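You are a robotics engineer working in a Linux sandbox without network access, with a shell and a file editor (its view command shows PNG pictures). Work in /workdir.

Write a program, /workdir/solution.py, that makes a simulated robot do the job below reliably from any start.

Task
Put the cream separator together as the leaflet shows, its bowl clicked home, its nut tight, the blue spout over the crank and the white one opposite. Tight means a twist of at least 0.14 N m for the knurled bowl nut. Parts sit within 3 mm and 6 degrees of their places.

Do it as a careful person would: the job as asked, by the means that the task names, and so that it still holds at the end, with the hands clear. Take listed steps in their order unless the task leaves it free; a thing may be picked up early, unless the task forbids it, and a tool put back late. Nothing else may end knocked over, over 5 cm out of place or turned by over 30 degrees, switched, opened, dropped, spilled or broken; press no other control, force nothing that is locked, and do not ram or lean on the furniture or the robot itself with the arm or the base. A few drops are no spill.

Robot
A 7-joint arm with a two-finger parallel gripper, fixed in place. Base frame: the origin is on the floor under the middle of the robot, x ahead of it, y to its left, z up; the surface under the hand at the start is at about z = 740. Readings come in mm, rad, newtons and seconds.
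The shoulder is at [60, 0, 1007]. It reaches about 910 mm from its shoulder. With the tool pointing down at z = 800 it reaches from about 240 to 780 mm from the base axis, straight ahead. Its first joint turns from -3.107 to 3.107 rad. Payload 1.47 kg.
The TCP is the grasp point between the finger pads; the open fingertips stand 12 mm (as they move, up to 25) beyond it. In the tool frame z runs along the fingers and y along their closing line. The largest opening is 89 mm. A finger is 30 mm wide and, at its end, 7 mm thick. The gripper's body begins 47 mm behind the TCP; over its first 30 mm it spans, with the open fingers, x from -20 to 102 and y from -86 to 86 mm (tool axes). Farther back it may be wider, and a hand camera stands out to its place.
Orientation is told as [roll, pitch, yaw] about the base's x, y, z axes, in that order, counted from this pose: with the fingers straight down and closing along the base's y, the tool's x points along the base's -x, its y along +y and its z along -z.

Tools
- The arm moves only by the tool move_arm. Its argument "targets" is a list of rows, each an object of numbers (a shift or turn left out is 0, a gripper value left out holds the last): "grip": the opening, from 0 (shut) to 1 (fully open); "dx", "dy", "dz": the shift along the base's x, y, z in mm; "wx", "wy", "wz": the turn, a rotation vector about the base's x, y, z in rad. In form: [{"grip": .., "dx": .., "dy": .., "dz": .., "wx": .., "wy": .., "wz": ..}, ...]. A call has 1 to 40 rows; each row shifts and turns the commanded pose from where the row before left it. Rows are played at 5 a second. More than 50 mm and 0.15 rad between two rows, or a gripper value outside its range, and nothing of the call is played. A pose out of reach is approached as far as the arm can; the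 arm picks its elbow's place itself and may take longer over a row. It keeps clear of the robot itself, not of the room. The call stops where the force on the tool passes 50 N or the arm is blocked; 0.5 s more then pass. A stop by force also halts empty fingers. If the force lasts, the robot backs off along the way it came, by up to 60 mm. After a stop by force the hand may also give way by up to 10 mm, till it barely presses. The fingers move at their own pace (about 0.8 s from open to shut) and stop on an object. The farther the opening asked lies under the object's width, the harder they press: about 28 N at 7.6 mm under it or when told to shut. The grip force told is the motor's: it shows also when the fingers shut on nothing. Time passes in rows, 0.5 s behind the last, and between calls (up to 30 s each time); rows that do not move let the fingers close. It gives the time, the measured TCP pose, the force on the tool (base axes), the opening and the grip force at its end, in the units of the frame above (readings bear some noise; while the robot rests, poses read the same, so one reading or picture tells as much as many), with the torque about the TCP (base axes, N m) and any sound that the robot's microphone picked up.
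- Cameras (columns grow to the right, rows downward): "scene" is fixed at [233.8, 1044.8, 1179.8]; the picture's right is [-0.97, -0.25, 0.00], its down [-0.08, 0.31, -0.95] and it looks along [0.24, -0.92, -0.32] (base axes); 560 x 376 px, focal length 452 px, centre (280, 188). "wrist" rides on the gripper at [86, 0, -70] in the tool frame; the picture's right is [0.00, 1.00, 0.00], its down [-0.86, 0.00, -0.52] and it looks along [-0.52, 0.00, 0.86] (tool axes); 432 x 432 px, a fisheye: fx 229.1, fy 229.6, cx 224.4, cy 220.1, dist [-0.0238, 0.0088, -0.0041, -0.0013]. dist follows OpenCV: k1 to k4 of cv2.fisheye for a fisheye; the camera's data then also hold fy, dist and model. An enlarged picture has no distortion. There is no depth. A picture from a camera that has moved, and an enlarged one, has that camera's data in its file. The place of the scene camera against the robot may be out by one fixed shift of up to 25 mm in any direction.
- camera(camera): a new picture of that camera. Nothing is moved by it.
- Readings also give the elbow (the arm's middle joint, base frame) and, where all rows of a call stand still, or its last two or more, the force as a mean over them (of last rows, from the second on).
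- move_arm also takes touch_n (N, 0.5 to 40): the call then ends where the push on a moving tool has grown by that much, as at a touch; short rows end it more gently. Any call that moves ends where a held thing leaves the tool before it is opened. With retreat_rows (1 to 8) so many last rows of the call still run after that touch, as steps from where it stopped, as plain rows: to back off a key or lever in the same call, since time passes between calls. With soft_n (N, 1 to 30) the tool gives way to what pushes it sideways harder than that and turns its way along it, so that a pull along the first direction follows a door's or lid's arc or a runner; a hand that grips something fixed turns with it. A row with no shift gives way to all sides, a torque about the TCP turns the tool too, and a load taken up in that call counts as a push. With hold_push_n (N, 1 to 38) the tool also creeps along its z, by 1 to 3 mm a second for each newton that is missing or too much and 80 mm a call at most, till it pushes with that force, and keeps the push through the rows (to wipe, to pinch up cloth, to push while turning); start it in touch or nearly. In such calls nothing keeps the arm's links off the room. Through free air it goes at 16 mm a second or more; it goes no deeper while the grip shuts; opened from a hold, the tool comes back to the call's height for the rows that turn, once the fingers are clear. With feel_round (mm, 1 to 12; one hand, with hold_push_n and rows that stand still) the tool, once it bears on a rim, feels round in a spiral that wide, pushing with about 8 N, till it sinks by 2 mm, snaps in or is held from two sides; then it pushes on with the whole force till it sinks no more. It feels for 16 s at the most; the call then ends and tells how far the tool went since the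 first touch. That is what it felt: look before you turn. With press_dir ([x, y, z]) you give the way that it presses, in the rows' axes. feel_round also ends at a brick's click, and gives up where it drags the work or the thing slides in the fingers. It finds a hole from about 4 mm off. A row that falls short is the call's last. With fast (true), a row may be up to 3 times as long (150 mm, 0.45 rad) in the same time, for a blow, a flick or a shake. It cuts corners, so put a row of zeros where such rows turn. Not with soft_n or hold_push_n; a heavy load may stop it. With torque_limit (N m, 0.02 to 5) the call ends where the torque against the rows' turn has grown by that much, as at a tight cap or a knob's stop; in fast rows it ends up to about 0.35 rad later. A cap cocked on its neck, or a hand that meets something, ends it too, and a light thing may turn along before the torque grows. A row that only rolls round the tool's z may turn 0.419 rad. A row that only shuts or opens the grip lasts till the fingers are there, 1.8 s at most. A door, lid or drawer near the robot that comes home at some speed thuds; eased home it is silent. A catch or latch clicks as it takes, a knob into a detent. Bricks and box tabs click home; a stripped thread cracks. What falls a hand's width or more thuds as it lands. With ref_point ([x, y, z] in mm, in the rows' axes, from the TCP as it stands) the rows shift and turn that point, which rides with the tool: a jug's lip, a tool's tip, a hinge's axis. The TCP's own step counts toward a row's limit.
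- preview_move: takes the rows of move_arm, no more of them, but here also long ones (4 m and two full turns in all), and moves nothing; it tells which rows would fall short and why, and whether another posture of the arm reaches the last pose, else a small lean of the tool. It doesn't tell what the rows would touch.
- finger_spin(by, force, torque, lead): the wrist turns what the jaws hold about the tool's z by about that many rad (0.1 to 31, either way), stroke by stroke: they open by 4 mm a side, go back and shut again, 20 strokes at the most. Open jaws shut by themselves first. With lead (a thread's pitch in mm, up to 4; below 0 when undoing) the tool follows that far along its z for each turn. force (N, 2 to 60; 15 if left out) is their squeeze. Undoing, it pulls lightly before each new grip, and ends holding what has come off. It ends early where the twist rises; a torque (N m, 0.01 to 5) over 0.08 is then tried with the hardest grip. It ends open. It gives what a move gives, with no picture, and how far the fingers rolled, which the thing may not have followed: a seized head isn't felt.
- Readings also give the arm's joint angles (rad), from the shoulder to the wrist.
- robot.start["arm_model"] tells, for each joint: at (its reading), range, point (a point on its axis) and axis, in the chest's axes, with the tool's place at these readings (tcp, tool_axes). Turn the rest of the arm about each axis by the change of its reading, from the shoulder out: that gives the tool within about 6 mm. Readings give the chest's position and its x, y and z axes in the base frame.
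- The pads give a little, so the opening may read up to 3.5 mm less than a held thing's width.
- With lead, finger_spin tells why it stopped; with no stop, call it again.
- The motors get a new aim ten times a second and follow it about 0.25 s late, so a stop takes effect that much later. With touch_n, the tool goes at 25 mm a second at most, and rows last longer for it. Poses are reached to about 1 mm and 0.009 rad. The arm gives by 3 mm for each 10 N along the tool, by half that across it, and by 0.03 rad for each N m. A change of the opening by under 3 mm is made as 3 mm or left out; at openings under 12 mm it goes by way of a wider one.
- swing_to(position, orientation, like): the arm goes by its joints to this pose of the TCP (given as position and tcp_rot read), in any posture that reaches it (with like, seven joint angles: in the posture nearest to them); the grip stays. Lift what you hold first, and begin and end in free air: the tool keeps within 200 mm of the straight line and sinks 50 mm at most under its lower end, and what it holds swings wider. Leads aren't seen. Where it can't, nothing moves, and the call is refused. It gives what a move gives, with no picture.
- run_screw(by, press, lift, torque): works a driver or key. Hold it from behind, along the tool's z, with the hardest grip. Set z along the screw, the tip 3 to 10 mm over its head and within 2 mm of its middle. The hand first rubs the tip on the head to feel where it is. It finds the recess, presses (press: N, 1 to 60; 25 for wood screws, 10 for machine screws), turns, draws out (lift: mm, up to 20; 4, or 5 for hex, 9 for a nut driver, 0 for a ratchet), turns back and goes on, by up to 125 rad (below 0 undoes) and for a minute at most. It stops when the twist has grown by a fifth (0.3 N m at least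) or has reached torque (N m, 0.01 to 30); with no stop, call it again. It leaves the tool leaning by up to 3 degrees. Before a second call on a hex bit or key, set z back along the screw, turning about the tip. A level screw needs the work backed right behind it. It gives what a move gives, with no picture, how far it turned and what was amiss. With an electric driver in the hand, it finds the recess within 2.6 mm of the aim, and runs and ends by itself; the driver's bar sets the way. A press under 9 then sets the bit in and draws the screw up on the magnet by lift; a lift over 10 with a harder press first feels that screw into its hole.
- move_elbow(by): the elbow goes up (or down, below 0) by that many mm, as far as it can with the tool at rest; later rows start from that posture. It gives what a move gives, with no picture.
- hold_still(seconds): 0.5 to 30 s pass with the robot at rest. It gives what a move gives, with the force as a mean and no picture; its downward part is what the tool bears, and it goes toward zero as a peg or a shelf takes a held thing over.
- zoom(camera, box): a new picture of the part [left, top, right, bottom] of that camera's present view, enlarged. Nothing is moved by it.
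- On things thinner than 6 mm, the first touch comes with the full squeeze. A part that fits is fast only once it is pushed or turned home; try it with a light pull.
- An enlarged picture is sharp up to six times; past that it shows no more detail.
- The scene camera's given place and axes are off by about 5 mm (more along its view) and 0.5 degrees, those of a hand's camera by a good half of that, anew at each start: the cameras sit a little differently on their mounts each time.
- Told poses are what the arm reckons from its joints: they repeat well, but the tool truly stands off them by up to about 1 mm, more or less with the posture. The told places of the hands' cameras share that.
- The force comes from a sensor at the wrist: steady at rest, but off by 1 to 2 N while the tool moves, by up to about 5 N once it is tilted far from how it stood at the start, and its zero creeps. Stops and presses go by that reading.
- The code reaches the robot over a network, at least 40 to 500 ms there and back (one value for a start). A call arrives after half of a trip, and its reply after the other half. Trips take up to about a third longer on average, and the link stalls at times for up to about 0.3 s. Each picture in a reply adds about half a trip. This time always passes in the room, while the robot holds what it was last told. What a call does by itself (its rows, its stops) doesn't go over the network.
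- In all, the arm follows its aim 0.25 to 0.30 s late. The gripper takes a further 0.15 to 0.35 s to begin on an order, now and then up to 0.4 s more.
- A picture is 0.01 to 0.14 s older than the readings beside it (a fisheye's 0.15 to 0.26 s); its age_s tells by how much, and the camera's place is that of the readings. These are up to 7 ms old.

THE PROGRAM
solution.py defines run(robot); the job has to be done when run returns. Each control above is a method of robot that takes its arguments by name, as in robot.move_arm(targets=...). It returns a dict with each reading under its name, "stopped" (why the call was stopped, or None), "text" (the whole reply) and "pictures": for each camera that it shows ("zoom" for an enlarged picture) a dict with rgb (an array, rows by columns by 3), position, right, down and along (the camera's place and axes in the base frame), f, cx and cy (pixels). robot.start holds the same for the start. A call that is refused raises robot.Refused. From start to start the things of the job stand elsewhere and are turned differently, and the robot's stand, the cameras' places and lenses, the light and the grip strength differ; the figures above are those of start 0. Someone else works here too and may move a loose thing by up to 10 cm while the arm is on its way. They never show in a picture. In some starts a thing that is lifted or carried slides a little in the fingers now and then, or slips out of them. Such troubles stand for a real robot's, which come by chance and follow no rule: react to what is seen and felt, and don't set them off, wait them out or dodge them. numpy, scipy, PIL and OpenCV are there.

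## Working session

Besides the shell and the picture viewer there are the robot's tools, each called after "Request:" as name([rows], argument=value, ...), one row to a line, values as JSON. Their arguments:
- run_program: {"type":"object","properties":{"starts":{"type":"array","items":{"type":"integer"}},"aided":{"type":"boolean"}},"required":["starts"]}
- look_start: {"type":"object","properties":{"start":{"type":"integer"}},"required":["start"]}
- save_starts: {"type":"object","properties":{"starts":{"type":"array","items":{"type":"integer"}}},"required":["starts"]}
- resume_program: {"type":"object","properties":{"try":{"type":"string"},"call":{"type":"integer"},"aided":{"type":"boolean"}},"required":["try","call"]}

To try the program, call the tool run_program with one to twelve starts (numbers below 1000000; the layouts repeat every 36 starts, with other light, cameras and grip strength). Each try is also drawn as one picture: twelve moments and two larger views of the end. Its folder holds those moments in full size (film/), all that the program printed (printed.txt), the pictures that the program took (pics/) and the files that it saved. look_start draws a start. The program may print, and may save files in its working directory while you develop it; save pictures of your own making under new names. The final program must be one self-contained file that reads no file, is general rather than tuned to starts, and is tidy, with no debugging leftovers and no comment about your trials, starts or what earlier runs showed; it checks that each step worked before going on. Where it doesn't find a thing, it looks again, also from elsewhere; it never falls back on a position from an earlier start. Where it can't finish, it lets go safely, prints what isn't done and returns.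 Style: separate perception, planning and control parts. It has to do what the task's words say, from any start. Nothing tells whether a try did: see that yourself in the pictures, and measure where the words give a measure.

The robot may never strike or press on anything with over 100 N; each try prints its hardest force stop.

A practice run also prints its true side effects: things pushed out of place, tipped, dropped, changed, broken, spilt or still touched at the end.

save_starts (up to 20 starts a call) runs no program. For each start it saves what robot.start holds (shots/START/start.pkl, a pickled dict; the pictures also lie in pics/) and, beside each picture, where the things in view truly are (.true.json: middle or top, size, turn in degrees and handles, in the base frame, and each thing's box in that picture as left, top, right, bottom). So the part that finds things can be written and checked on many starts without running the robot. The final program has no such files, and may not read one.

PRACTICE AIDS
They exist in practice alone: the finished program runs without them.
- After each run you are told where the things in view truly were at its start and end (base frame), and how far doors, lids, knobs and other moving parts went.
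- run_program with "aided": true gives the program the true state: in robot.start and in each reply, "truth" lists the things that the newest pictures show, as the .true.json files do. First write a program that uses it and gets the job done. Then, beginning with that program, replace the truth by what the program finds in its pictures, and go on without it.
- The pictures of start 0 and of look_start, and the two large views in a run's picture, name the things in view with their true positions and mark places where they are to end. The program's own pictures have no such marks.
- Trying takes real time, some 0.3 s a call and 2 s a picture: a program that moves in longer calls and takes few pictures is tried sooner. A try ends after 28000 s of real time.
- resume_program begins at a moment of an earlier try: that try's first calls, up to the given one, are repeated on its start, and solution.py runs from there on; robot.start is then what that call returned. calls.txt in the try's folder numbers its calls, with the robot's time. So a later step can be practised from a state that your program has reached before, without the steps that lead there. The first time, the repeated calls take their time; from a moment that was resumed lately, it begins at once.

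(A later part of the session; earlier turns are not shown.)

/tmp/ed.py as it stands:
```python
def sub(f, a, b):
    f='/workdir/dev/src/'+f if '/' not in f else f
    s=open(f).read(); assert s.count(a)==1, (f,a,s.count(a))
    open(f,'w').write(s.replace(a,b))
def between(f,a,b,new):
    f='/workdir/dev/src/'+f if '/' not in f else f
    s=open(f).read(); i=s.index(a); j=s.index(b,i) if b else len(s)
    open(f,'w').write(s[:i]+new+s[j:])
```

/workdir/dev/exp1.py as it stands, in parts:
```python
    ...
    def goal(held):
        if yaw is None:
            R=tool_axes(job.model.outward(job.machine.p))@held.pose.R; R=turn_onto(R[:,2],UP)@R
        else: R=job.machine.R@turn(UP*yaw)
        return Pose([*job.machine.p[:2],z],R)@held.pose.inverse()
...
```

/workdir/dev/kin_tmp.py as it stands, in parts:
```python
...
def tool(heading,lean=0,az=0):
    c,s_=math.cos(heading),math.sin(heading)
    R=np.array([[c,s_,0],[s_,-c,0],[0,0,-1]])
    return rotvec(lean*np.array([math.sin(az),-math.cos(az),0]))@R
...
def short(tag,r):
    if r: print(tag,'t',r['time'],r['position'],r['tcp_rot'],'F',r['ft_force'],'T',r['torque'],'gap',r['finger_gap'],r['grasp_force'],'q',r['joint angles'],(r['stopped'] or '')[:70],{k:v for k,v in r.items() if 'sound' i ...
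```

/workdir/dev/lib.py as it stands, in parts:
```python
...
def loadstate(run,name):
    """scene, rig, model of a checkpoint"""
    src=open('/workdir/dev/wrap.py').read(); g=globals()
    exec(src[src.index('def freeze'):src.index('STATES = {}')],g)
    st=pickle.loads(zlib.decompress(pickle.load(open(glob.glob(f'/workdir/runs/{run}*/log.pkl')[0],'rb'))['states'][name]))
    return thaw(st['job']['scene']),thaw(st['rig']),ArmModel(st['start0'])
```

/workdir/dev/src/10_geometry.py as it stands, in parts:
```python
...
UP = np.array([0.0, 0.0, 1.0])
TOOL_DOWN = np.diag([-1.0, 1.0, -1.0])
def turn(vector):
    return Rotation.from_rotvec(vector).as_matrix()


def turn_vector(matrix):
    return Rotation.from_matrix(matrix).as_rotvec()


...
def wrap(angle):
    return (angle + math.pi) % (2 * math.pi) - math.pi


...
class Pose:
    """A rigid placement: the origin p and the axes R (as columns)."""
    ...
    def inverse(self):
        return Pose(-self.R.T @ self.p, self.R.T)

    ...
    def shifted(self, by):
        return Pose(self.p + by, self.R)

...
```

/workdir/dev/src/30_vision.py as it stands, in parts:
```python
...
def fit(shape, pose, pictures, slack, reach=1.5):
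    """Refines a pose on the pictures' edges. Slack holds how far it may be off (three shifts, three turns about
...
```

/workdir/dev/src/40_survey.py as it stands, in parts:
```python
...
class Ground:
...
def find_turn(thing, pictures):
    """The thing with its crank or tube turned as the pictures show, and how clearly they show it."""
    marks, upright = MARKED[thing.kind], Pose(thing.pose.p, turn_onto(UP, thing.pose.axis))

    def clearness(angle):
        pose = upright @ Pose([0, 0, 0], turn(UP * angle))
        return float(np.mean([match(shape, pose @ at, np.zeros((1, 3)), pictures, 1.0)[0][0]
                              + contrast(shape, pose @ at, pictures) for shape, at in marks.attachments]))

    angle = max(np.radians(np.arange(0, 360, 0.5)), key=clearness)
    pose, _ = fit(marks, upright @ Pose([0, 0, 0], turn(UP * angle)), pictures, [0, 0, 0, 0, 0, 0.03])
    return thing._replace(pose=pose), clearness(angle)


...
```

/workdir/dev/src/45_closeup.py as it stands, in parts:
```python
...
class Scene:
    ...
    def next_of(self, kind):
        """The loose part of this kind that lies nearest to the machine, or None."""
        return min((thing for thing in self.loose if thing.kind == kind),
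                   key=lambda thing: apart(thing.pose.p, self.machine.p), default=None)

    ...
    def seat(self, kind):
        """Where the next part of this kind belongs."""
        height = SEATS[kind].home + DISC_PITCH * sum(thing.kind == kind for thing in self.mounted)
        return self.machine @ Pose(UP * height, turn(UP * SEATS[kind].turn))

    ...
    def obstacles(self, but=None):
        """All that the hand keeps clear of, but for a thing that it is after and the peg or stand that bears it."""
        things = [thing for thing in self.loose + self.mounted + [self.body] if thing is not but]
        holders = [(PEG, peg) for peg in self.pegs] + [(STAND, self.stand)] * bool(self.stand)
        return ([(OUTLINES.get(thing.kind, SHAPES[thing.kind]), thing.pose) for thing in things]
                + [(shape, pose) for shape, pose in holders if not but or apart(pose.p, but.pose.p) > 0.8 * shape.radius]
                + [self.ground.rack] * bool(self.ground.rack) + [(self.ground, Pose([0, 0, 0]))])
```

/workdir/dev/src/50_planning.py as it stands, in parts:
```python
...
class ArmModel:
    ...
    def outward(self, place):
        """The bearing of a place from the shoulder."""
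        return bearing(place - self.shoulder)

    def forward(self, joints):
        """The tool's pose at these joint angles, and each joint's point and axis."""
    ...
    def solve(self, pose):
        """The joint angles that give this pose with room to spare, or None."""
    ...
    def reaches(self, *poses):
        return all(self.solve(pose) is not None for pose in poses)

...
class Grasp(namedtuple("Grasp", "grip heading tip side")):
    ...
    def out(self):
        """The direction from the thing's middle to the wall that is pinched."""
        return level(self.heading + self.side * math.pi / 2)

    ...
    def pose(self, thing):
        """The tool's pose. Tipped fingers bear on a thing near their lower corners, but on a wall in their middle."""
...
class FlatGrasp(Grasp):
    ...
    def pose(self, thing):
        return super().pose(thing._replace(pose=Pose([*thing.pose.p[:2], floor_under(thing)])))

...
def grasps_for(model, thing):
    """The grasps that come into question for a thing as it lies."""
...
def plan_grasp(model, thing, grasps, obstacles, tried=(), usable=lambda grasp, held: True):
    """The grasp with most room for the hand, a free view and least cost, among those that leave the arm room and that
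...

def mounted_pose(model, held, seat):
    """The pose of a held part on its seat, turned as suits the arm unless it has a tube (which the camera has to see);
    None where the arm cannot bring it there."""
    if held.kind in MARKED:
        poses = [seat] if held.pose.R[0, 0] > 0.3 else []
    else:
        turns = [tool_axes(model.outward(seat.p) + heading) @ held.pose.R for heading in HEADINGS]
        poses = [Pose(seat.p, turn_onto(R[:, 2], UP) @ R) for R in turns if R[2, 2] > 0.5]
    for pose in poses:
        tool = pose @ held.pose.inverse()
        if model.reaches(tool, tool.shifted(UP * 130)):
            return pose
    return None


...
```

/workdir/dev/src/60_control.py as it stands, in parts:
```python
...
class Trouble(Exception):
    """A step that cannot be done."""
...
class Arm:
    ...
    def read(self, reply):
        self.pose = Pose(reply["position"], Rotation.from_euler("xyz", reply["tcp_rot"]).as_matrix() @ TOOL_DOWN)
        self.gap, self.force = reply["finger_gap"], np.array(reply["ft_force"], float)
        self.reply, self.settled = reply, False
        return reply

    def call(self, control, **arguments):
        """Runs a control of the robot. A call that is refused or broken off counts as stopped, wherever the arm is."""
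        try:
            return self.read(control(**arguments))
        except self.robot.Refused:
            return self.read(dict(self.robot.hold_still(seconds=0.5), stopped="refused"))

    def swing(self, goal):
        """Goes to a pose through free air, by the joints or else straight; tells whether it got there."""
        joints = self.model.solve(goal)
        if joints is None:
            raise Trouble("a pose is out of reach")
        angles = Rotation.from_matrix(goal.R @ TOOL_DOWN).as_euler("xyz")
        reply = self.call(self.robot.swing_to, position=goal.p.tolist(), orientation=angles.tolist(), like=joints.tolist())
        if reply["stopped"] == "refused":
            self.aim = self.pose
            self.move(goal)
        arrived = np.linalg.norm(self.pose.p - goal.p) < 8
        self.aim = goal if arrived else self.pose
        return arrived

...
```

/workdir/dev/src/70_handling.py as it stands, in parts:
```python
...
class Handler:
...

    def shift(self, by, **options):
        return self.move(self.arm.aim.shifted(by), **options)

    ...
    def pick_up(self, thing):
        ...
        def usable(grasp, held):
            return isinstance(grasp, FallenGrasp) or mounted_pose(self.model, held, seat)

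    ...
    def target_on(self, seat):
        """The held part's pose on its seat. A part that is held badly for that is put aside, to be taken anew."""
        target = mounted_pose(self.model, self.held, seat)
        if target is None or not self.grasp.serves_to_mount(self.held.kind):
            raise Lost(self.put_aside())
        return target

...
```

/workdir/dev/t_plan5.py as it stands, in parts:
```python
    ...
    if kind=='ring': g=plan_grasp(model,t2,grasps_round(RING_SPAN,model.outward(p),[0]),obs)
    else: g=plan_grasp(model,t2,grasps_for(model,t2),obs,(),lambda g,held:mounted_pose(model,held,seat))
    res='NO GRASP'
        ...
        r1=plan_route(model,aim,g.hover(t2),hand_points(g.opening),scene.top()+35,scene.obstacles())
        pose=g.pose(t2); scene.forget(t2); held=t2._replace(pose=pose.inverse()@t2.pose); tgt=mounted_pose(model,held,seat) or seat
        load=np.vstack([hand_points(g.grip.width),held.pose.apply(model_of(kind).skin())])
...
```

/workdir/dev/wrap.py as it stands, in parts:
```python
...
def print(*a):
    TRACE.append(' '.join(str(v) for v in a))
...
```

View /tmp/m.png

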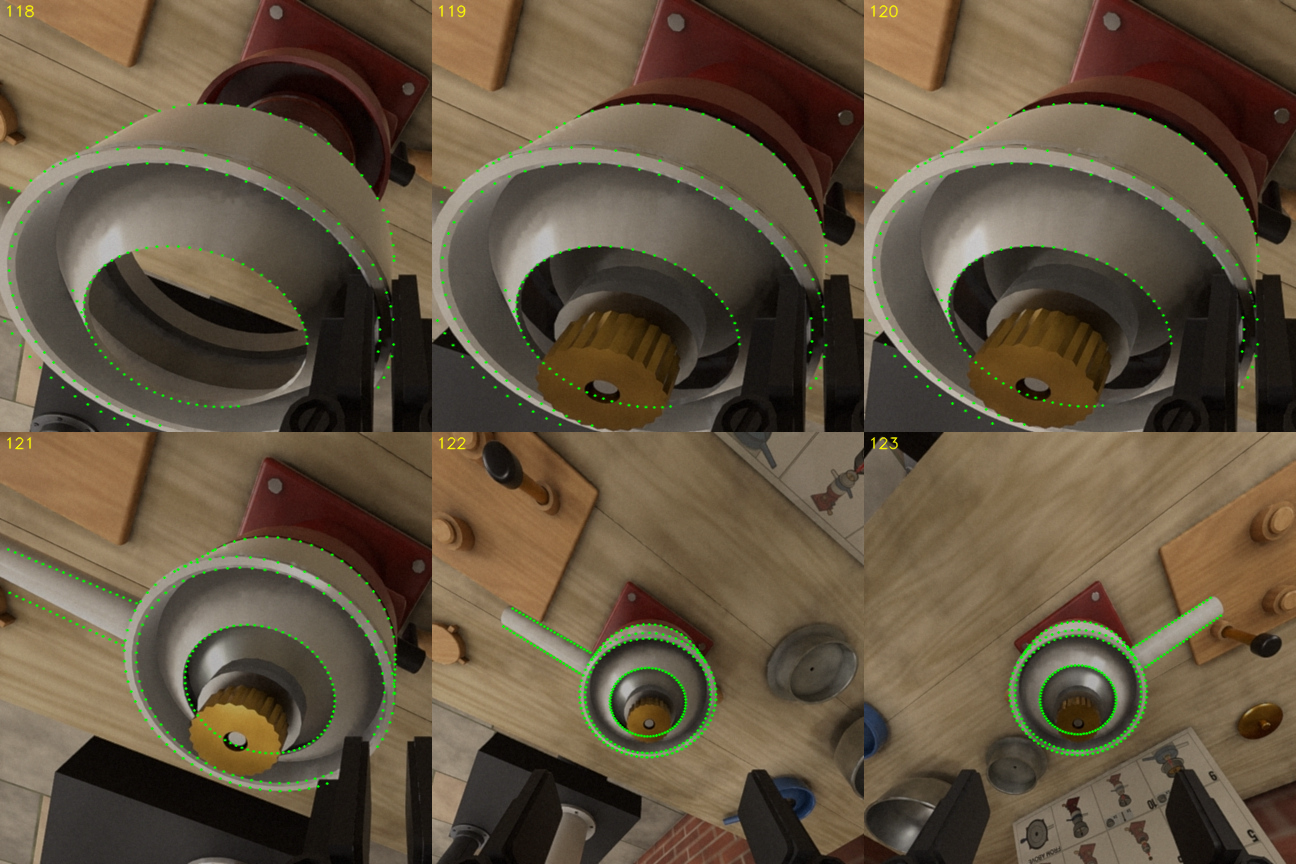

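```bash
cd /workdir; cat > /tmp/e6.py <<'EOF'
exec(open('/workdir/dev/ed.py').read())
sub('40_survey.py','''    pose, _ = fit(marks, upright @ Pose([0, 0, 0], turn(UP * angle)), pictures, [0, 0, 0, 0, 0, 0.03])
    return thing._replace(pose=pose), clearness(angle)
''','''    return thing._replace(pose=upright @ Pose([0, 0, 0], turn(UP * angle))), clearness(angle)
''')
between('60_control.py','''    def swing(self, goal):''','''    def shift(self''','''    def swing(self, goal, joints=None, splits=3):
        """Goes to a pose through free air by the joints; tells whether it got there.
        A swing that is refused is made in two halves, or straight once it is short."""
        joints = self.model.solve(goal) if joints is None else joints
        if joints is None:
            raise Trouble("a pose is out of reach")
        angles = Rotation.from_matrix(goal.R @ TOOL_DOWN).as_euler("xyz")
        reply = self.call(self.robot.swing_to, position=goal.p.tolist(), orientation=angles.tolist(),
                          like=joints.tolist())
        arrived = reply["stopped"] != "refused" and np.linalg.norm(self.pose.p - goal.p) < 8
        self.aim = goal if arrived else self.pose
        if reply["stopped"] != "refused":
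            return arrived
        if not splits:
            return self.move(goal)
        half = (joints + reply["joint angles"]) / 2
        return self.swing(self.model.forward(half)[0], half, splits - 1) and self.swing(goal, joints, splits - 1)

    def move(self, goal, step=40.0, gap=None, rest=0, **options):
        """Goes straight to a pose, in rows of this length; tells whether it got there without a stop."""
        shift, rotation = goal.p - self.aim.p, turn_vector(goal.R @ self.aim.R.T)
        count = int(np.clip(math.ceil(max(np.linalg.norm(shift) / step, np.linalg.norm(rotation) / 0.12)), 1, 40 - rest))
        row = dict(zip(("dx", "dy", "dz", "wx", "wy", "wz"), (np.r_[shift, rotation] / count).tolist()))
        if gap is not None:
            row["grip"], self.aimed_gap = float(np.clip(gap / self.OPENING, 0, 1)), gap
        reply = self.call(self.robot.move_arm, targets=[row] * count + [{"dz": 0.0}] * rest, **options)
        stop = reply["stopped"] or ("out of reach" if "out of reach" in reply["text"] else "")
        if not stop:
            self.aim = goal
        elif "row's line" in stop:
            share = np.clip((self.pose.p - self.aim.p) @ shift / max(shift @ shift, 1e-9), 0, 1)
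            self.aim = Pose(self.aim.p + share * shift, turn(share * rotation) @ self.aim.R)
        else:
            self.aim = self.pose
        return not stop

''')
sub('50_planning.py','''def mounted_pose(model, held, seat):
    """The pose of a held part on its seat, turned as suits the arm unless it has a tube (which the camera has to see);
    None where the arm cannot bring it there."""
''','''def mounted_pose(model, held, seat, headroom):
    """The pose of a held part on its seat, turned as suits the arm unless it has a tube (which the camera has to see);
    None where the arm cannot bring it there from so far above."""
''')
sub('50_planning.py','tool.shifted(UP * 130)','tool.shifted(UP * headroom)')
sub('70_handling.py','or mounted_pose(self.model, held, seat)','or mounted_pose(self.model, held, seat, headroom=140)')
sub('70_handling.py','target = mounted_pose(self.model, self.held, seat)','target = mounted_pose(self.model, self.held, seat, headroom=105)')
EOF
python3 /tmp/e6.py; sed -i 's/mounted_pose(model,held,seat))/mounted_pose(model,held,seat,140))/; s/tgt=mounted_pose(model,held,seat)/tgt=mounted_pose(model,held,seat,105)/' dev/t_plan4.py dev/t_plan5.py dev/t_plan3.py; grep -n mounted_pose dev/*.py | cut -c1-220
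cat > /tmp/t59.py <<'EOF'
exec(open('/workdir/dev/lib.py').read())
for run in ('073_start59','058_start39','062_start46','062_start47','056_start15','072_start24','058_start38','058_start40','073_start57'):
  for ck,kind in (('16','tank'),('17','plug')):
    try: scene,rig,model=loadstate(run,ck)
    except KeyError: continue
    th=scene.next_of(kind); seat=scene.seat(kind); out=[]
    for h in (130,140):
        g=plan_grasp(model,th,grasps_for(model,th),scene.obstacles(but=th),(),lambda g,held:mounted_pose(model,held,seat,h))
        held=th._replace(pose=g.pose(th).inverse()@th.pose)
        most=max(hh for hh in range(100,260,5) if mounted_pose(model,held,seat,hh))
        tgt=mounted_pose(model,held,seat,105); tool=tgt@held.pose.inverse()
        this=max(hh for hh in range(100,260,5) if model.reaches(tool.shifted(UP*hh)))
        out.append('h%d: rel %.2f tip %.2f most %d chosen %d'%(h,wrap(g.heading-model.outward(th.pose.p)),g.tip,most,this))
    print(run,scene.machine.p[:2].astype(int),kind,out,flush=True)
EOF
python3 /tmp/t59.py
```

```text
dev/exp6.py:12:            hand.bring_over(mounted_pose(job.model, hand.held, scene.seat(thing.kind)), 1000)
dev/t_plan.py:14:        else: g=plan_grasp(model,th,grasps_for(model,th),obs,lambda g,held:mounted_pose(model,held,seat))
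dev/t_plan.py:19:            scene.forget(th); held=th._replace(pose=pose.inverse()@th.pose); tgt=mounted_pose(model,held,seat) or seat
dev/t_plan2.py:11:            else: g=plan_grasp(model,th,grasps_for(model,th),obs,(),lambda g,held:mounted_pose(model,held,seat))
dev/t_plan2.py:16:                scene.forget(th); held=th._replace(pose=pose.inverse()@th.pose); tgt=mounted_pose(model,held,seat) or seat
dev/t_plan3.py:19:    g=plan_grasp(model,t2,grasps_for(model,t2),scene.obstacles(but=t2),(),lambda g,held:mounted_pose(model,held,seat,140))
dev/t_plan4.py:18:        else: g=plan_grasp(model,th,grasps_for(model,th),obs,(),lambda g,held:mounted_pose(model,held,seat,140))
dev/t_plan4.py:23:            scene.forget(th); held=th._replace(pose=pose.inverse()@th.pose); tgt=mounted_pose(model,held,seat,105) or seat
dev/t_plan5.py:28:    else: g=plan_grasp(model,t2,grasps_for(model,t2),obs,(),lambda g,held:mounted_pose(model,held,seat,140))
dev/t_plan5.py:33:        pose=g.pose(t2); scene.forget(t2); held=t2._replace(pose=pose.inverse()@t2.pose); tgt=mounted_pose(model,held,seat,105) or seat
dev/t_plug.py:23:        if mounted_pose(model,held,seat) and g.serves_to_mount(kind): out.append('MOUNT'); break
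073_start59 [630 -51] tank ['h130: rel -0.75 tip 0.00 most 235 chosen 105', 'h140: rel -0.75 tip 0.00 most 235 chosen 105']
073_start59 [630 -51] plug ['h130: rel -1.75 tip 0.15 most 130 chosen 130', 'h140: rel 1.00 tip -0.30 most 155 chosen 155']
056_start15 [629 -50] tank ['h130: rel -0.75 tip 0.45 most 255 chosen 255', 'h140: rel -0.75 tip 0.45 most 255 chosen 255']
056_start15 [629 -50] plug ['h130: rel 1.25 tip -0.30 most 155 chosen 155', 'h140: rel 1.25 tip -0.30 most 155 chosen 155']
072_start24 [629   0] tank ['h130: rel -0.75 tip 0.00 most 235 chosen 110', 'h140: rel -0.75 tip 0.00 most 235 chosen 110']
072_start24 [629   0] plug ['h130: rel 1.00 tip -0.30 most 160 chosen 160', 'h140: rel 1.00 tip -0.30 most 160 chosen 160']
058_start38 [579   0] tank ['h130: rel -0.50 tip 0.00 most 255 chosen 165', 'h140: rel -0.50 tip 0.00 most 255 chosen 165']
058_start38 [579   0] plug ['h130: rel 0.00 tip -0.15 most 165 chosen 105', 'h140: rel 0.00 tip -0.15 most 165 chosen 105']
058_start40 [579 -50] tank ['h130: rel -0.50 tip 0.45 most 255 chosen 255', 'h140: rel -0.50 tip 0.45 most 255 chosen 255']
058_start40 [579 -50] plug ['h130: rel 0.25 tip -0.15 most 165 chosen 135', 'h140: rel 0.25 tip -0.15 most 165 chosen 135']
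073_start57 [530 -49] tank ['h130: rel -0.50 tip 0.00 most 255 chosen 205', 'h140: rel -0.50 tip 0.00 most 255 chosen 205']
073_start57 [530 -49] plug ['h130: rel 0.25 tip -0.15 most 205 chosen 135', 'h140: rel 0.25 tip -0.15 most 205 chosen 135']
```

```bash
cd /workdir && ls dev dev/src && wc -l dev/src/*.py && grep -n "headroom" dev/src/*.py
```

```text
dev:
base.py
build.py
cam0.npy
dropfn.py
e_flat.py
ed.py
exp1.py
exp2.py
exp3.py
exp4.py
exp5.py
exp6.py
exp7.py
exp8.py
full.py
geo.py
kin_tmp.py
lib.py
measure.py
mont.py
refit.py
replay.py
res.py
res_ring.py
show.py
src
stress.py
stress_plug.py
t_astray.py
t_astray2.py
t_astray3.py
t_astray4.py
t_plan.py
t_plan2.py
t_plan3.py
t_plan4.py
t_plan5.py
t_plug.py
t_survey.py
t_survey2.py
t_turn.py
t_turn2.py
tr.sh
vis_tmp.py
wrap.py

dev/src:
10_geometry.py
20_models.py
30_vision.py
40_survey.py
45_closeup.py
50_planning.py
60_control.py
70_handling.py
80_job.py
   107 dev/src/10_geometry.py
   253 dev/src/20_models.py
   314 dev/src/30_vision.py
   237 dev/src/40_survey.py
   235 dev/src/45_closeup.py
   409 dev/src/50_planning.py
   122 dev/src/60_control.py
   260 dev/src/70_handling.py
   232 dev/src/80_job.py
  2169 total
dev/src/50_planning.py:285:def mounted_pose(model, held, seat, headroom):
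dev/src/50_planning.py:295:        if model.reaches(tool, tool.shifted(UP * headroom)):
dev/src/70_handling.py:158:            return isinstance(grasp, FallenGrasp) or mounted_pose(self.model, held, seat, headroom=140)
dev/src/70_handling.py:204:        target = mounted_pose(self.model, self.held, seat, headroom=105)
```

```bash
cd /workdir && cat dev/src/50_planning.py
```

```text
# ======================================================================== planning

class ArmModel:
    """The arm's joints, to tell what it reaches and in which posture (with the elbow up)."""

    MOVED = [0, 1, 3, 4, 5, 6]
    LINK_RADIUS = 42.0

    def __init__(self, start):
        model, chest = start["arm_model"], np.array(start["chest position"])
        self.zero, self.limits = np.array(model["at"]), np.array(model["range"])
        self.points, self.axes = np.array(model["point"]) + chest, unit(np.array(model["axis"]))
        self.tool = Pose(np.array(model["tcp"]) + chest, np.array(model["tool_axes"]).T)
        self.shoulder, self.hand_length = self.points[1], np.linalg.norm(self.tool.p - self.points[5])

    def outward(self, place):
        """The bearing of a place from the shoulder."""
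        return bearing(place - self.shoulder)

    def forward(self, joints):
        """The tool's pose at these joint angles, and each joint's point and axis."""
        moved, points, axes = Pose([0, 0, 0]), [], []
        for point, axis, rotation in zip(self.points, self.axes, turn(self.axes * (joints - self.zero)[:, None])):
            points.append(moved.apply(point))
            axes.append(moved.R @ axis)
            moved = moved @ Pose(point - rotation @ point, rotation)
        return moved @ self.tool, np.array(points), np.array(axes)

    def solve(self, pose):
        """The joint angles that give this pose with room to spare, or None."""
        outward = self.outward(pose.p)
        joints = np.array([outward, 0.3, 0, 1.6, 0, 1.3, wrap(outward - bearing(pose.R[:, 0]))])
        for _ in range(30):
            tool, points, axes = self.forward(joints)
            error = np.r_[pose.p - tool.p, 300 * turn_vector(pose.R @ tool.R.T)]
            if np.linalg.norm(error) < 0.5:
                inside = np.all(joints > self.limits[:, 0] + 0.1) and np.all(joints < self.limits[:, 1] - 0.1)
                return joints if inside and joints[3] > 0.6 else None
            jacobian = np.c_[np.cross(axes, tool.p - points), 300 * axes].T[:, self.MOVED]
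            step = np.linalg.solve(jacobian.T @ jacobian + 100 * np.eye(6), jacobian.T @ error)
            joints[self.MOVED] += step * min(1, 0.5 / np.abs(step).max())
        return None

    def reaches(self, *poses):
        return all(self.solve(pose) is not None for pose in poses)

    def room(self, obstacles, *poses):
        """How far the wrist and the forearm stay from the things on the table at these poses of the tool."""
        spine = [self.shoulder]
        for joints in map(self.solve, poses):
            if joints is not None:
                _, points, axes = self.forward(joints)
                spine += [points[5] - np.outer(np.arange(0, 350, 25), axes[4]),
                          points[5] + np.outer([-50, -25, 25, 50], axes[5])]
        return clearance(np.vstack(spine), things_among(obstacles)) - self.LINK_RADIUS


def hand_points(gap):
    """Points over the hand at this opening, in the tool's frame."""
    tip, half = finger_reach(gap), gap / 2
    finger = np.vstack([lattice([-15, -5, 5, 15], [0, 7], [0, -14, -28, -41]), lattice([-7, 7], [14], [-12, -26, -41]),
                        lattice([-14, 0, 14], [20], [-48]), lattice([-7, 7], [32], [-58]),
                        lattice([-7, 7], [46], [-68, -85])]) + [0, half, tip]
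    return np.vstack([finger, finger * [1, -1, 1],
                      lattice(np.linspace(-25, 25, 5), np.linspace(-52, 52, 9), [-46]),
                      lattice([-32, 0, 32], [-52, -26, 0, 26, 52], [-75, -110, -155]),
                      lattice([-60, -45], [-18, 0, 18], [-75, -118]),
                      lattice([75, 92, 108], [-16, 0, 16], [-62, -100]), lattice([55], [0], [-105]),
                      lattice([-45, 0, 45], [-45, 0, 45], [-200, -280])])


def clearance(points, obstacles):
    return min((float(solid.distance(pose.inverse().apply(points)).min()) for solid, pose in obstacles), default=math.inf)


def things_among(obstacles):
    """The obstacles whose shape is known, unlike that of the surroundings."""
    return [(solid, pose) for solid, pose in obstacles if not isinstance(solid, Ground)]


def room_along(way, load, obstacles, least):
    """The room for a load (points in the tool's frame) on a way; none at all where a thing leaves less than the least."""
    points = np.vstack([pose.apply(load) for pose in way])
    room = clearance(points, obstacles)
    return room if room > least or clearance(points, things_among(obstacles)) > least else -math.inf


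def is_hidden(thing, tool, obstacles):
    """Whether something stands in the camera's way."""
    eye = (tool @ MOUNT).p
    return clearance(eye + np.outer(np.linspace(0, 0.75, 12), middle_of(thing) - eye), things_among(obstacles)) < 6


def passes_stack(model, pose, gap, obstacles):
    """Whether the hand and the arm get past the parts on the machine, on the way straight up from a pose."""
    stack = [(solid, at) for solid, at in obstacles if is_on_machine(at)]
    way = [pose.shifted(UP * rise) for rise in range(0, 330, 15)]
    return room_along(way, hand_points(gap), stack, 8) > 8 and model.room(stack, *way[::4]) > 10


# How each part is taken: the height of the fingertips over its foot, its width there, how much wider the
# fingers come down, and for a part that is pinched by its wall that wall's radius and the fingers' slope.
Grip = namedtuple("Grip", "tips width spare wall slope", defaults=(0.0, 0.0))
GRIPS = {
    "base": Grip(20, 17.8, 22),
    "ring": Grip(-3.2, 8.5, 8, 28.6, 0.39),
    "carrier": Grip(18, 24.6, 16),
    "disc": Grip(-4, 54, 12),
    "top disc": Grip(13.5, 31, 14),
    "hood": Grip(12, 67.8, 16),
    "nut": Grip(3.5, 31.4, 14),
    "white spout": Grip(38.5, 6, 7, 54.5),
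    "blue spout": Grip(21, 6, 7, 54.5),
    "chamber": Grip(28, 6, 9, 40.5),
    "float": Grip(11, 13, 16),
    "tank": Grip(58, 6, 11, 73, 0.14),
    "plug": Grip(84, 21.6, 18),
}
RING_SPAN = Grip(-3, 70, 14)
RING_PUSH = Grip(0.9, 76, 0)

# The same for a thin part that lies flat, and for the waists (the best first) of one that has fallen over.
FLAT_GRIPS = {"disc": Grip(0, 54, 6), "ring": Grip(0, 8.5, 9, 30.5)}
WAISTS = {"base": [Grip(47, 17.8, 22), Grip(5, 72, 12)], "carrier": [Grip(38, 24.6, 16), Grip(1.2, 52, 12)],
          "disc": [Grip(0.7, 54, 12)], "top disc": [Grip(0.7, 54, 12)], "hood": [Grip(16, 67.8, 16)],
          "nut": [Grip(8.5, 31.4, 14)], "float": [Grip(4, 70, 14)],
          "plug": [Grip(94, 21.6, 18), Grip(66, 11.6, 12), Grip(45, 11.6, 12)]}
TIPS = (0, 0.15, 0.3, 0.45, 0.6, 0.75, -0.15, -0.3, -0.45)
HOVER = 55.0


class Grasp(namedtuple("Grasp", "grip heading tip side")):
    """A way to take a thing: with the camera toward the heading, the fingers tipped that way by an angle,
    and (for a wall) the thing's middle to one side of them."""

    aside = 6.0

    @property
    def opening(self):
        return self.grip.width + self.grip.spare

    @property
    def out(self):
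        """The direction from the thing's middle to the wall that is pinched."""
        return level(self.heading + self.side * math.pi / 2)

    def cost(self, thing):
        return 12 * abs(self.tip) + 3 * (self.tip != 0)

    def serves_to_mount(self, kind):
        return True

    def pose(self, thing):
        """The tool's pose. Tipped fingers bear on a thing near their lower corners, but on a wall in their middle."""
        grip, out = self.grip, self.out
        R = lean(bearing(-out), grip.slope) @ lean(self.heading, self.tip) @ tool_axes(self.heading)
        aside = 0 if grip.wall else self.aside
        contact = grip.wall * out + UP * (grip.tips + (15 - aside) * math.sin(abs(self.tip)) * (grip.tips >= 0))
        end = contact + aside * np.sign(self.tip) * R[:, 0]
        return Pose(thing.pose.p, turn_onto(UP, thing.pose.axis)) @ Pose(end - R[:, 2] * finger_reach(grip.width), R)

    def hover(self, thing, room=HOVER):
        """Where the tool waits with so much room under the fingers."""
        pose, shape = self.pose(thing), SHAPES[thing.kind]
        over = shape.radius + 10 if is_fallen(thing.pose) else shape.height - self.grip.tips
        return pose.shifted(way_out(pose, thing.pose) * (over + room))

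    def sweep(self, thing):
        """Points over the open hand on its last way down."""
        pose = self.pose(thing)
        points = pose.apply(hand_points(self.opening))
        return np.vstack([points + way_out(pose, thing.pose) * rise for rise in (0, 25, 55)])


class FlatGrasp(Grasp):
    """Fingers that stand on what the thing lies on. Tipped onto their corners, their pads come lowest."""

    aside = 13.0

    def cost(self, thing):
        """A wall that leans is best pinched at its low side."""
        return 35 + 30 * abs(self.side) * (math.sin(thing.pose.tilt) - thing.pose.axis @ self.out)

    def serves_to_mount(self, kind):
        return kind != "ring"

    def pose(self, thing):
        return super().pose(thing._replace(pose=Pose([*thing.pose.p[:2], floor_under(thing)])))

    def sweep(self, thing):
        return np.maximum(super().sweep(thing), [-math.inf, -math.inf, floor_under(thing) + 6])


class FallenGrasp(Grasp):
    """Fingers that close level on a fallen thing's waist, with its foot toward the camera (side 1) or away from it.
    The farther they are tipped toward that foot, the farther they can right it."""

    def cost(self, thing):
        """The plug cannot be stood on the table; it is laid foot outward, which takes the camera at its foot."""
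        return (-20 * self.tip * self.side + 30 * WAISTS[thing.kind].index(self.grip)
                + 25 * (thing.kind == "plug" and self.side < 0))

    def serves_to_mount(self, kind):
        return self.grip == WAISTS["plug"][0] and self.tip * self.side > 0.7

    def pose(self, thing):
        R = lean(self.heading, self.tip) @ tool_axes(self.heading)
        waist = thing.pose.apply([0, 0, self.grip.tips])
        return Pose(waist + R @ [9 * np.sign(self.tip), 0, 5 - finger_reach(self.grip.width)], R)


def way_out(tool, part):
    """The direction in which open fingers come off a part: up its axis, as far as their pads allow."""
    closing, up = tool.R[:, 1], UP if is_fallen(part) else part.axis
    return unit(up - (up @ closing) * closing)


def grasps_round(grip, outward, tips=TIPS, style=Grasp):
    return [style(grip, heading, tip, side) for heading in outward + np.linspace(-2.75, 2.75, 23)
            for tip in tips for side in ((1, -1) if grip.wall else (0,))]


def lies_low(thing):
    return floor_under(thing) < TABLE_Z + RACK_HEIGHT + 3


def grasps_for_ring(ring, outward):
    """A ring that leans is pinched at its high side if that stands free enough, else wherever there is room."""
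    if not lies_low(ring):
        return grasps_round(GRIPS["ring"], outward, [0])
    high = bearing(-ring.pose.axis)
    return ([Grasp(GRIPS["ring"], high - side * math.pi / 2, 0, side) for side in (-1, 1) if ring.pose.tilt > 0.27]
            + grasps_round(FLAT_GRIPS["ring"], outward, [0], FlatGrasp))


def grasps_for(model, thing):
    """The grasps that come into question for a thing as it lies."""
    kind, tilt, outward = thing.kind, thing.pose.tilt, model.outward(thing.pose.p)
    if kind == "ring":
        return grasps_for_ring(thing, outward)
    if is_fallen(thing.pose):
        feet = [bearing(-thing.pose.axis)] if tilt < 3.03 else np.arange(24) * math.pi / 12
        return [FallenGrasp(waist, foot + math.pi * (side < 0), side * tip, side) for waist in WAISTS[kind]
                for foot in feet for side in (1, -1) for tip in np.linspace(-0.9, 1.08, 23) if tip < tilt - 0.55]
    grasps = grasps_round(GRIPS[kind], outward)
    if kind in FLAT_GRIPS and lies_low(thing):
        grasps += grasps_round(FLAT_GRIPS[kind], outward, [0.75, 0.9], FlatGrasp)
    return grasps


def is_like(a, b):
    """Whether two poses of the tool are much the same."""
    return np.linalg.norm(a.p - b.p) < 15 and np.linalg.norm(turn_vector(a.R @ b.R.T)) < 0.6


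def plan_grasp(model, thing, grasps, obstacles, tried=(), usable=lambda grasp, held: True):
    """The grasp with most room for the hand, a free view and least cost, among those that leave the arm room and that
    usable (given the part in the tool's frame) accepts; or None. One like a pose that was tried before counts for less."""
    outward = model.outward(thing.pose.p)
    others = [(solid, pose) for solid, pose in obstacles if solid.distance(pose.inverse().apply([thing.pose.p]))[0] < 260]
    near = others + [(shape, thing.pose @ at) for shape, at in model_of(thing.kind).attachments]
    near += [(SHAPES[thing.kind], thing.pose)] * is_fallen(thing.pose)
    options = []
    for grasp in grasps:
        points, poses = grasp.sweep(thing), (grasp.pose(thing), grasp.hover(thing))
        room = min(clearance(points, near), 30)
        if points[:, 2].min() > TABLE_Z and room > -1:
            worth = min(room, 8) + 0.25 * room - grasp.cost(thing) - abs(wrap(grasp.heading - outward))
            worth -= 6 * is_hidden(thing, poses[1], others) + 40 * sum(is_like(poses[0], other) for other in tried)
            options.append((worth, grasp, poses))
    for least in (18, 6):
        for _, grasp, poses in sorted(options, key=lambda entry: -entry[0]):
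            held = thing._replace(pose=poses[0].inverse() @ thing.pose)
            if model.reaches(*poses) and model.room(obstacles, *poses) > least and usable(grasp, held):
                if passes_stack(model, poses[is_on_machine(thing.pose)], grasp.opening, obstacles):
                    return grasp
    return None


HEADINGS = (0, 0.8, -0.8, 1.6, -1.6, 2.4, -2.4)


def mounted_pose(model, held, seat, headroom):
    """The pose of a held part on its seat, turned as suits the arm unless it has a tube (which the camera has to see);
    None where the arm cannot bring it there from so far above."""
    if held.kind in MARKED:
        poses = [seat] if held.pose.R[0, 0] > 0.3 else []
    else:
        turns = [tool_axes(model.outward(seat.p) + heading) @ held.pose.R for heading in HEADINGS]
        poses = [Pose(seat.p, turn_onto(R[:, 2], UP) @ R) for R in turns if R[2, 2] > 0.5]
    for pose in poses:
        tool = pose @ held.pose.inverse()
        if model.reaches(tool, tool.shifted(UP * headroom)):
            return pose
    return None


def poses_on_spot(model, held, spot):
    """Poses in which the hand may set a part down on a spot, the most nearly upright (for the plug: lying) first;
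    of like ones, that with the foot toward the far side."""
    wanted, poses = FALLEN_TILTS["plug"][0] * (held.kind == "plug"), []
    for heading in model.outward(spot) + np.array(HEADINGS):
        turns = [lean(heading, tip) @ tool_axes(heading) @ held.pose.R for tip in np.arange(-1.0, 1.21, 0.04)]
        turns += [turn_onto(R[:, 2], UP) @ R for R in turns if R[2, 2] > 0.85][:1]
        poses += [resting(held.kind, R, TABLE_Z, spot) for R in turns]
    outward = level(model.outward(spot))
    return sorted(poses, key=lambda pose: (round(abs(pose.tilt - wanted), 2), round(pose.axis @ outward, 1)))


def poses_on_stand(model, held, stand):
    """Poses in which the held ring leans on its stand, with the pinched wall uppermost."""
    for heading in model.outward(stand.p) + np.array(HEADINGS):
        ring = Pose([0, 0, 0], tool_axes(heading)) @ held.pose
        far = unit(ring.p * [1, 1, 0])
        R = turn(np.cross(UP, far) * 0.33) @ turn_onto(ring.axis, UP) @ ring.R
        yield resting("ring", R, TABLE_Z, stand.p + 20 * far)


def plan_set_down(model, held, gap, poses, obstacles):
    """The first of these poses of a held part that the arm reaches with the hand clear of all else, or None."""
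    bulk = hand_points(gap)[hand_points(gap)[:, 2] < finger_reach(gap) - 30]
    for pose in poses:
        tool = pose @ held.pose.inverse()
        points = tool.apply(bulk)
        if points[:, 2].min() > TABLE_Z + 4 and clearance(points, obstacles) > 10:
            if model.reaches(tool, tool.shifted(UP * 80)) and model.room(obstacles, tool) > 18:
                if passes_stack(model, tool, gap, obstacles):
                    return pose
    return None


def plan_climb(model, pose, load, height, radius, most_tip, obstacles):
    """How the tool gets its load (points in its frame) over a height and its wrist within a radius of the shoulder:
    straight up as far as it reaches, then tipping outward and going inward. Gives the room on that way and its poses."""
    outward, beyond = model.outward(pose.p), max(0.0, apart(pose.p, model.shoulder) - radius)
    tip = min(most_tip, beyond / model.hand_length)
    tipped = pose.turned(lean(outward, tip)).shifted((model.hand_length * tip - beyond) * level(outward))
    rise = max(0.0, height - tipped.apply(load)[:, 2].min())
    ups = (pose.shifted(UP * rise * share) for share in np.linspace(1, 0, 9))
    knee = next((up for up in ups if model.reaches(up)), pose)
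    best = (-math.inf, knee, None)
    for aside in (0, 60, -60, 120, -120):
        top = tipped.shifted(UP * rise + aside * level(outward + math.pi / 2))
        way = [knee.turned(lean(outward, share * tip)).shifted(share * (top.p - knee.p))
               for share in np.linspace(0.2, 1, 7)]
        if model.reaches(top, way[2]):
            room = min(room_along(way, load, obstacles, 2), model.room(obstacles, *way[:5]))
            best = max(best, (room, knee, top), key=lambda entry: min(entry[0], 15))
        if best[0] > 15:
            break
    return best


def plan_route(model, start, goal, load, height, obstacles):
    """Four poses: two that lead up from the start, and two that lead down to the goal; or None. Between the middle
    ones the arm swings with its load over the given height, or higher where the load would dip too low on the way."""
    best = (-math.inf, None)
    for most_tip, extra in itertools.product((0, 0.3, 0.55), (0, 45, 90)):
        for radius in (620, 540, 460, 400):
            up, down = (plan_climb(model, pose, load, height + extra, radius, most_tip, obstacles)
                        for pose in (start, goal))
            if up[2] and down[2]:
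                first, last = model.solve(up[2]), model.solve(down[2])
                way = [model.forward(first + share * (last - first))[0] for share in np.linspace(0, 1, 25)]
                room = min(room_along(way, load, obstacles, 20), up[0], down[0])
                best = max(best, (room, [up[1], up[2], down[2], down[1]]), key=lambda entry: entry[0])
                if room > 15:
                    break
        if best[1]:
            break
    return best[1]


# Views over the table, as (bearing from the shoulder, distance, height, outward lean).
OVERVIEW = ([(a, 430, 1070, 0.3) for a in (0.95, 0.48, 0, -0.45, -0.9)]
            + [(-0.78, 590, 1060, 0.62)] + [(a, 630, 1060, 0.54) for a in (-0.5, -0.17, 0.17, 0.55, 0.95)])
SECOND_OVERVIEW = ([(a, 560, 1040, 0.45) for a in (0.95, 0.7, 0.38, 0.05, -0.3, -0.65)]
                   + [(a, 410, 1030, 0.15) for a in (-0.95, -0.65, -0.25, 0.2, 0.65, 1.05)])


def views_of(model, place):
    """Two views of the table round a place."""
    outward, distance = model.outward(place), apart(place, model.shoulder)
    tip = float(np.interp(distance, [380, 520, 750], [0.05, 0.3, 0.54]))
    return [(outward + side, float(np.clip(distance - 100, 410, 630)), 1060, tip) for side in (-0.1, 0.1)]


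def view_pose(model, view, least_height=0.0):
    angle, distance, height, tip = view
    place = model.shoulder * [1, 1, 0] + distance * level(angle) + max(height, least_height) * UP
    return Pose(place, lean(angle, tip) @ tool_axes(angle))


def plan_free_spots(model, ground, radius, obstacles):
    """A few places on the bare table, in easy reach, with much room for a part and the hand; the best first."""
    places, spots = ground.places[::3, ::3].reshape(-1, 3), []
    wood = ground.at(ground.STEP * cv2.distanceTransform(ground.bare, cv2.DIST_L2, 5), places)
    reach = np.linalg.norm((places - model.shoulder)[:, :2], axis=1)
    room = np.min([solid.distance(pose.inverse().apply(places + UP * rise))
                   for solid, pose in obstacles for rise in (10, 90)], axis=0) - radius
    margin = np.minimum(wood, places[:, 0] - ground.edge - 20) - radius
    fit_for_it = (margin > 15) & (room > 10) & (reach > 360) & (reach < 660) & (np.abs(places[:, 1]) < 520)
    worth = np.minimum(room, 100) - 0.1 * np.abs(reach - 520)
    for place in places[fit_for_it][np.argsort(-worth[fit_for_it])]:
        if len(spots) < 6 and all(apart(place, spot) > 60 for spot in spots):
            spots.append(place)
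    return spots
```

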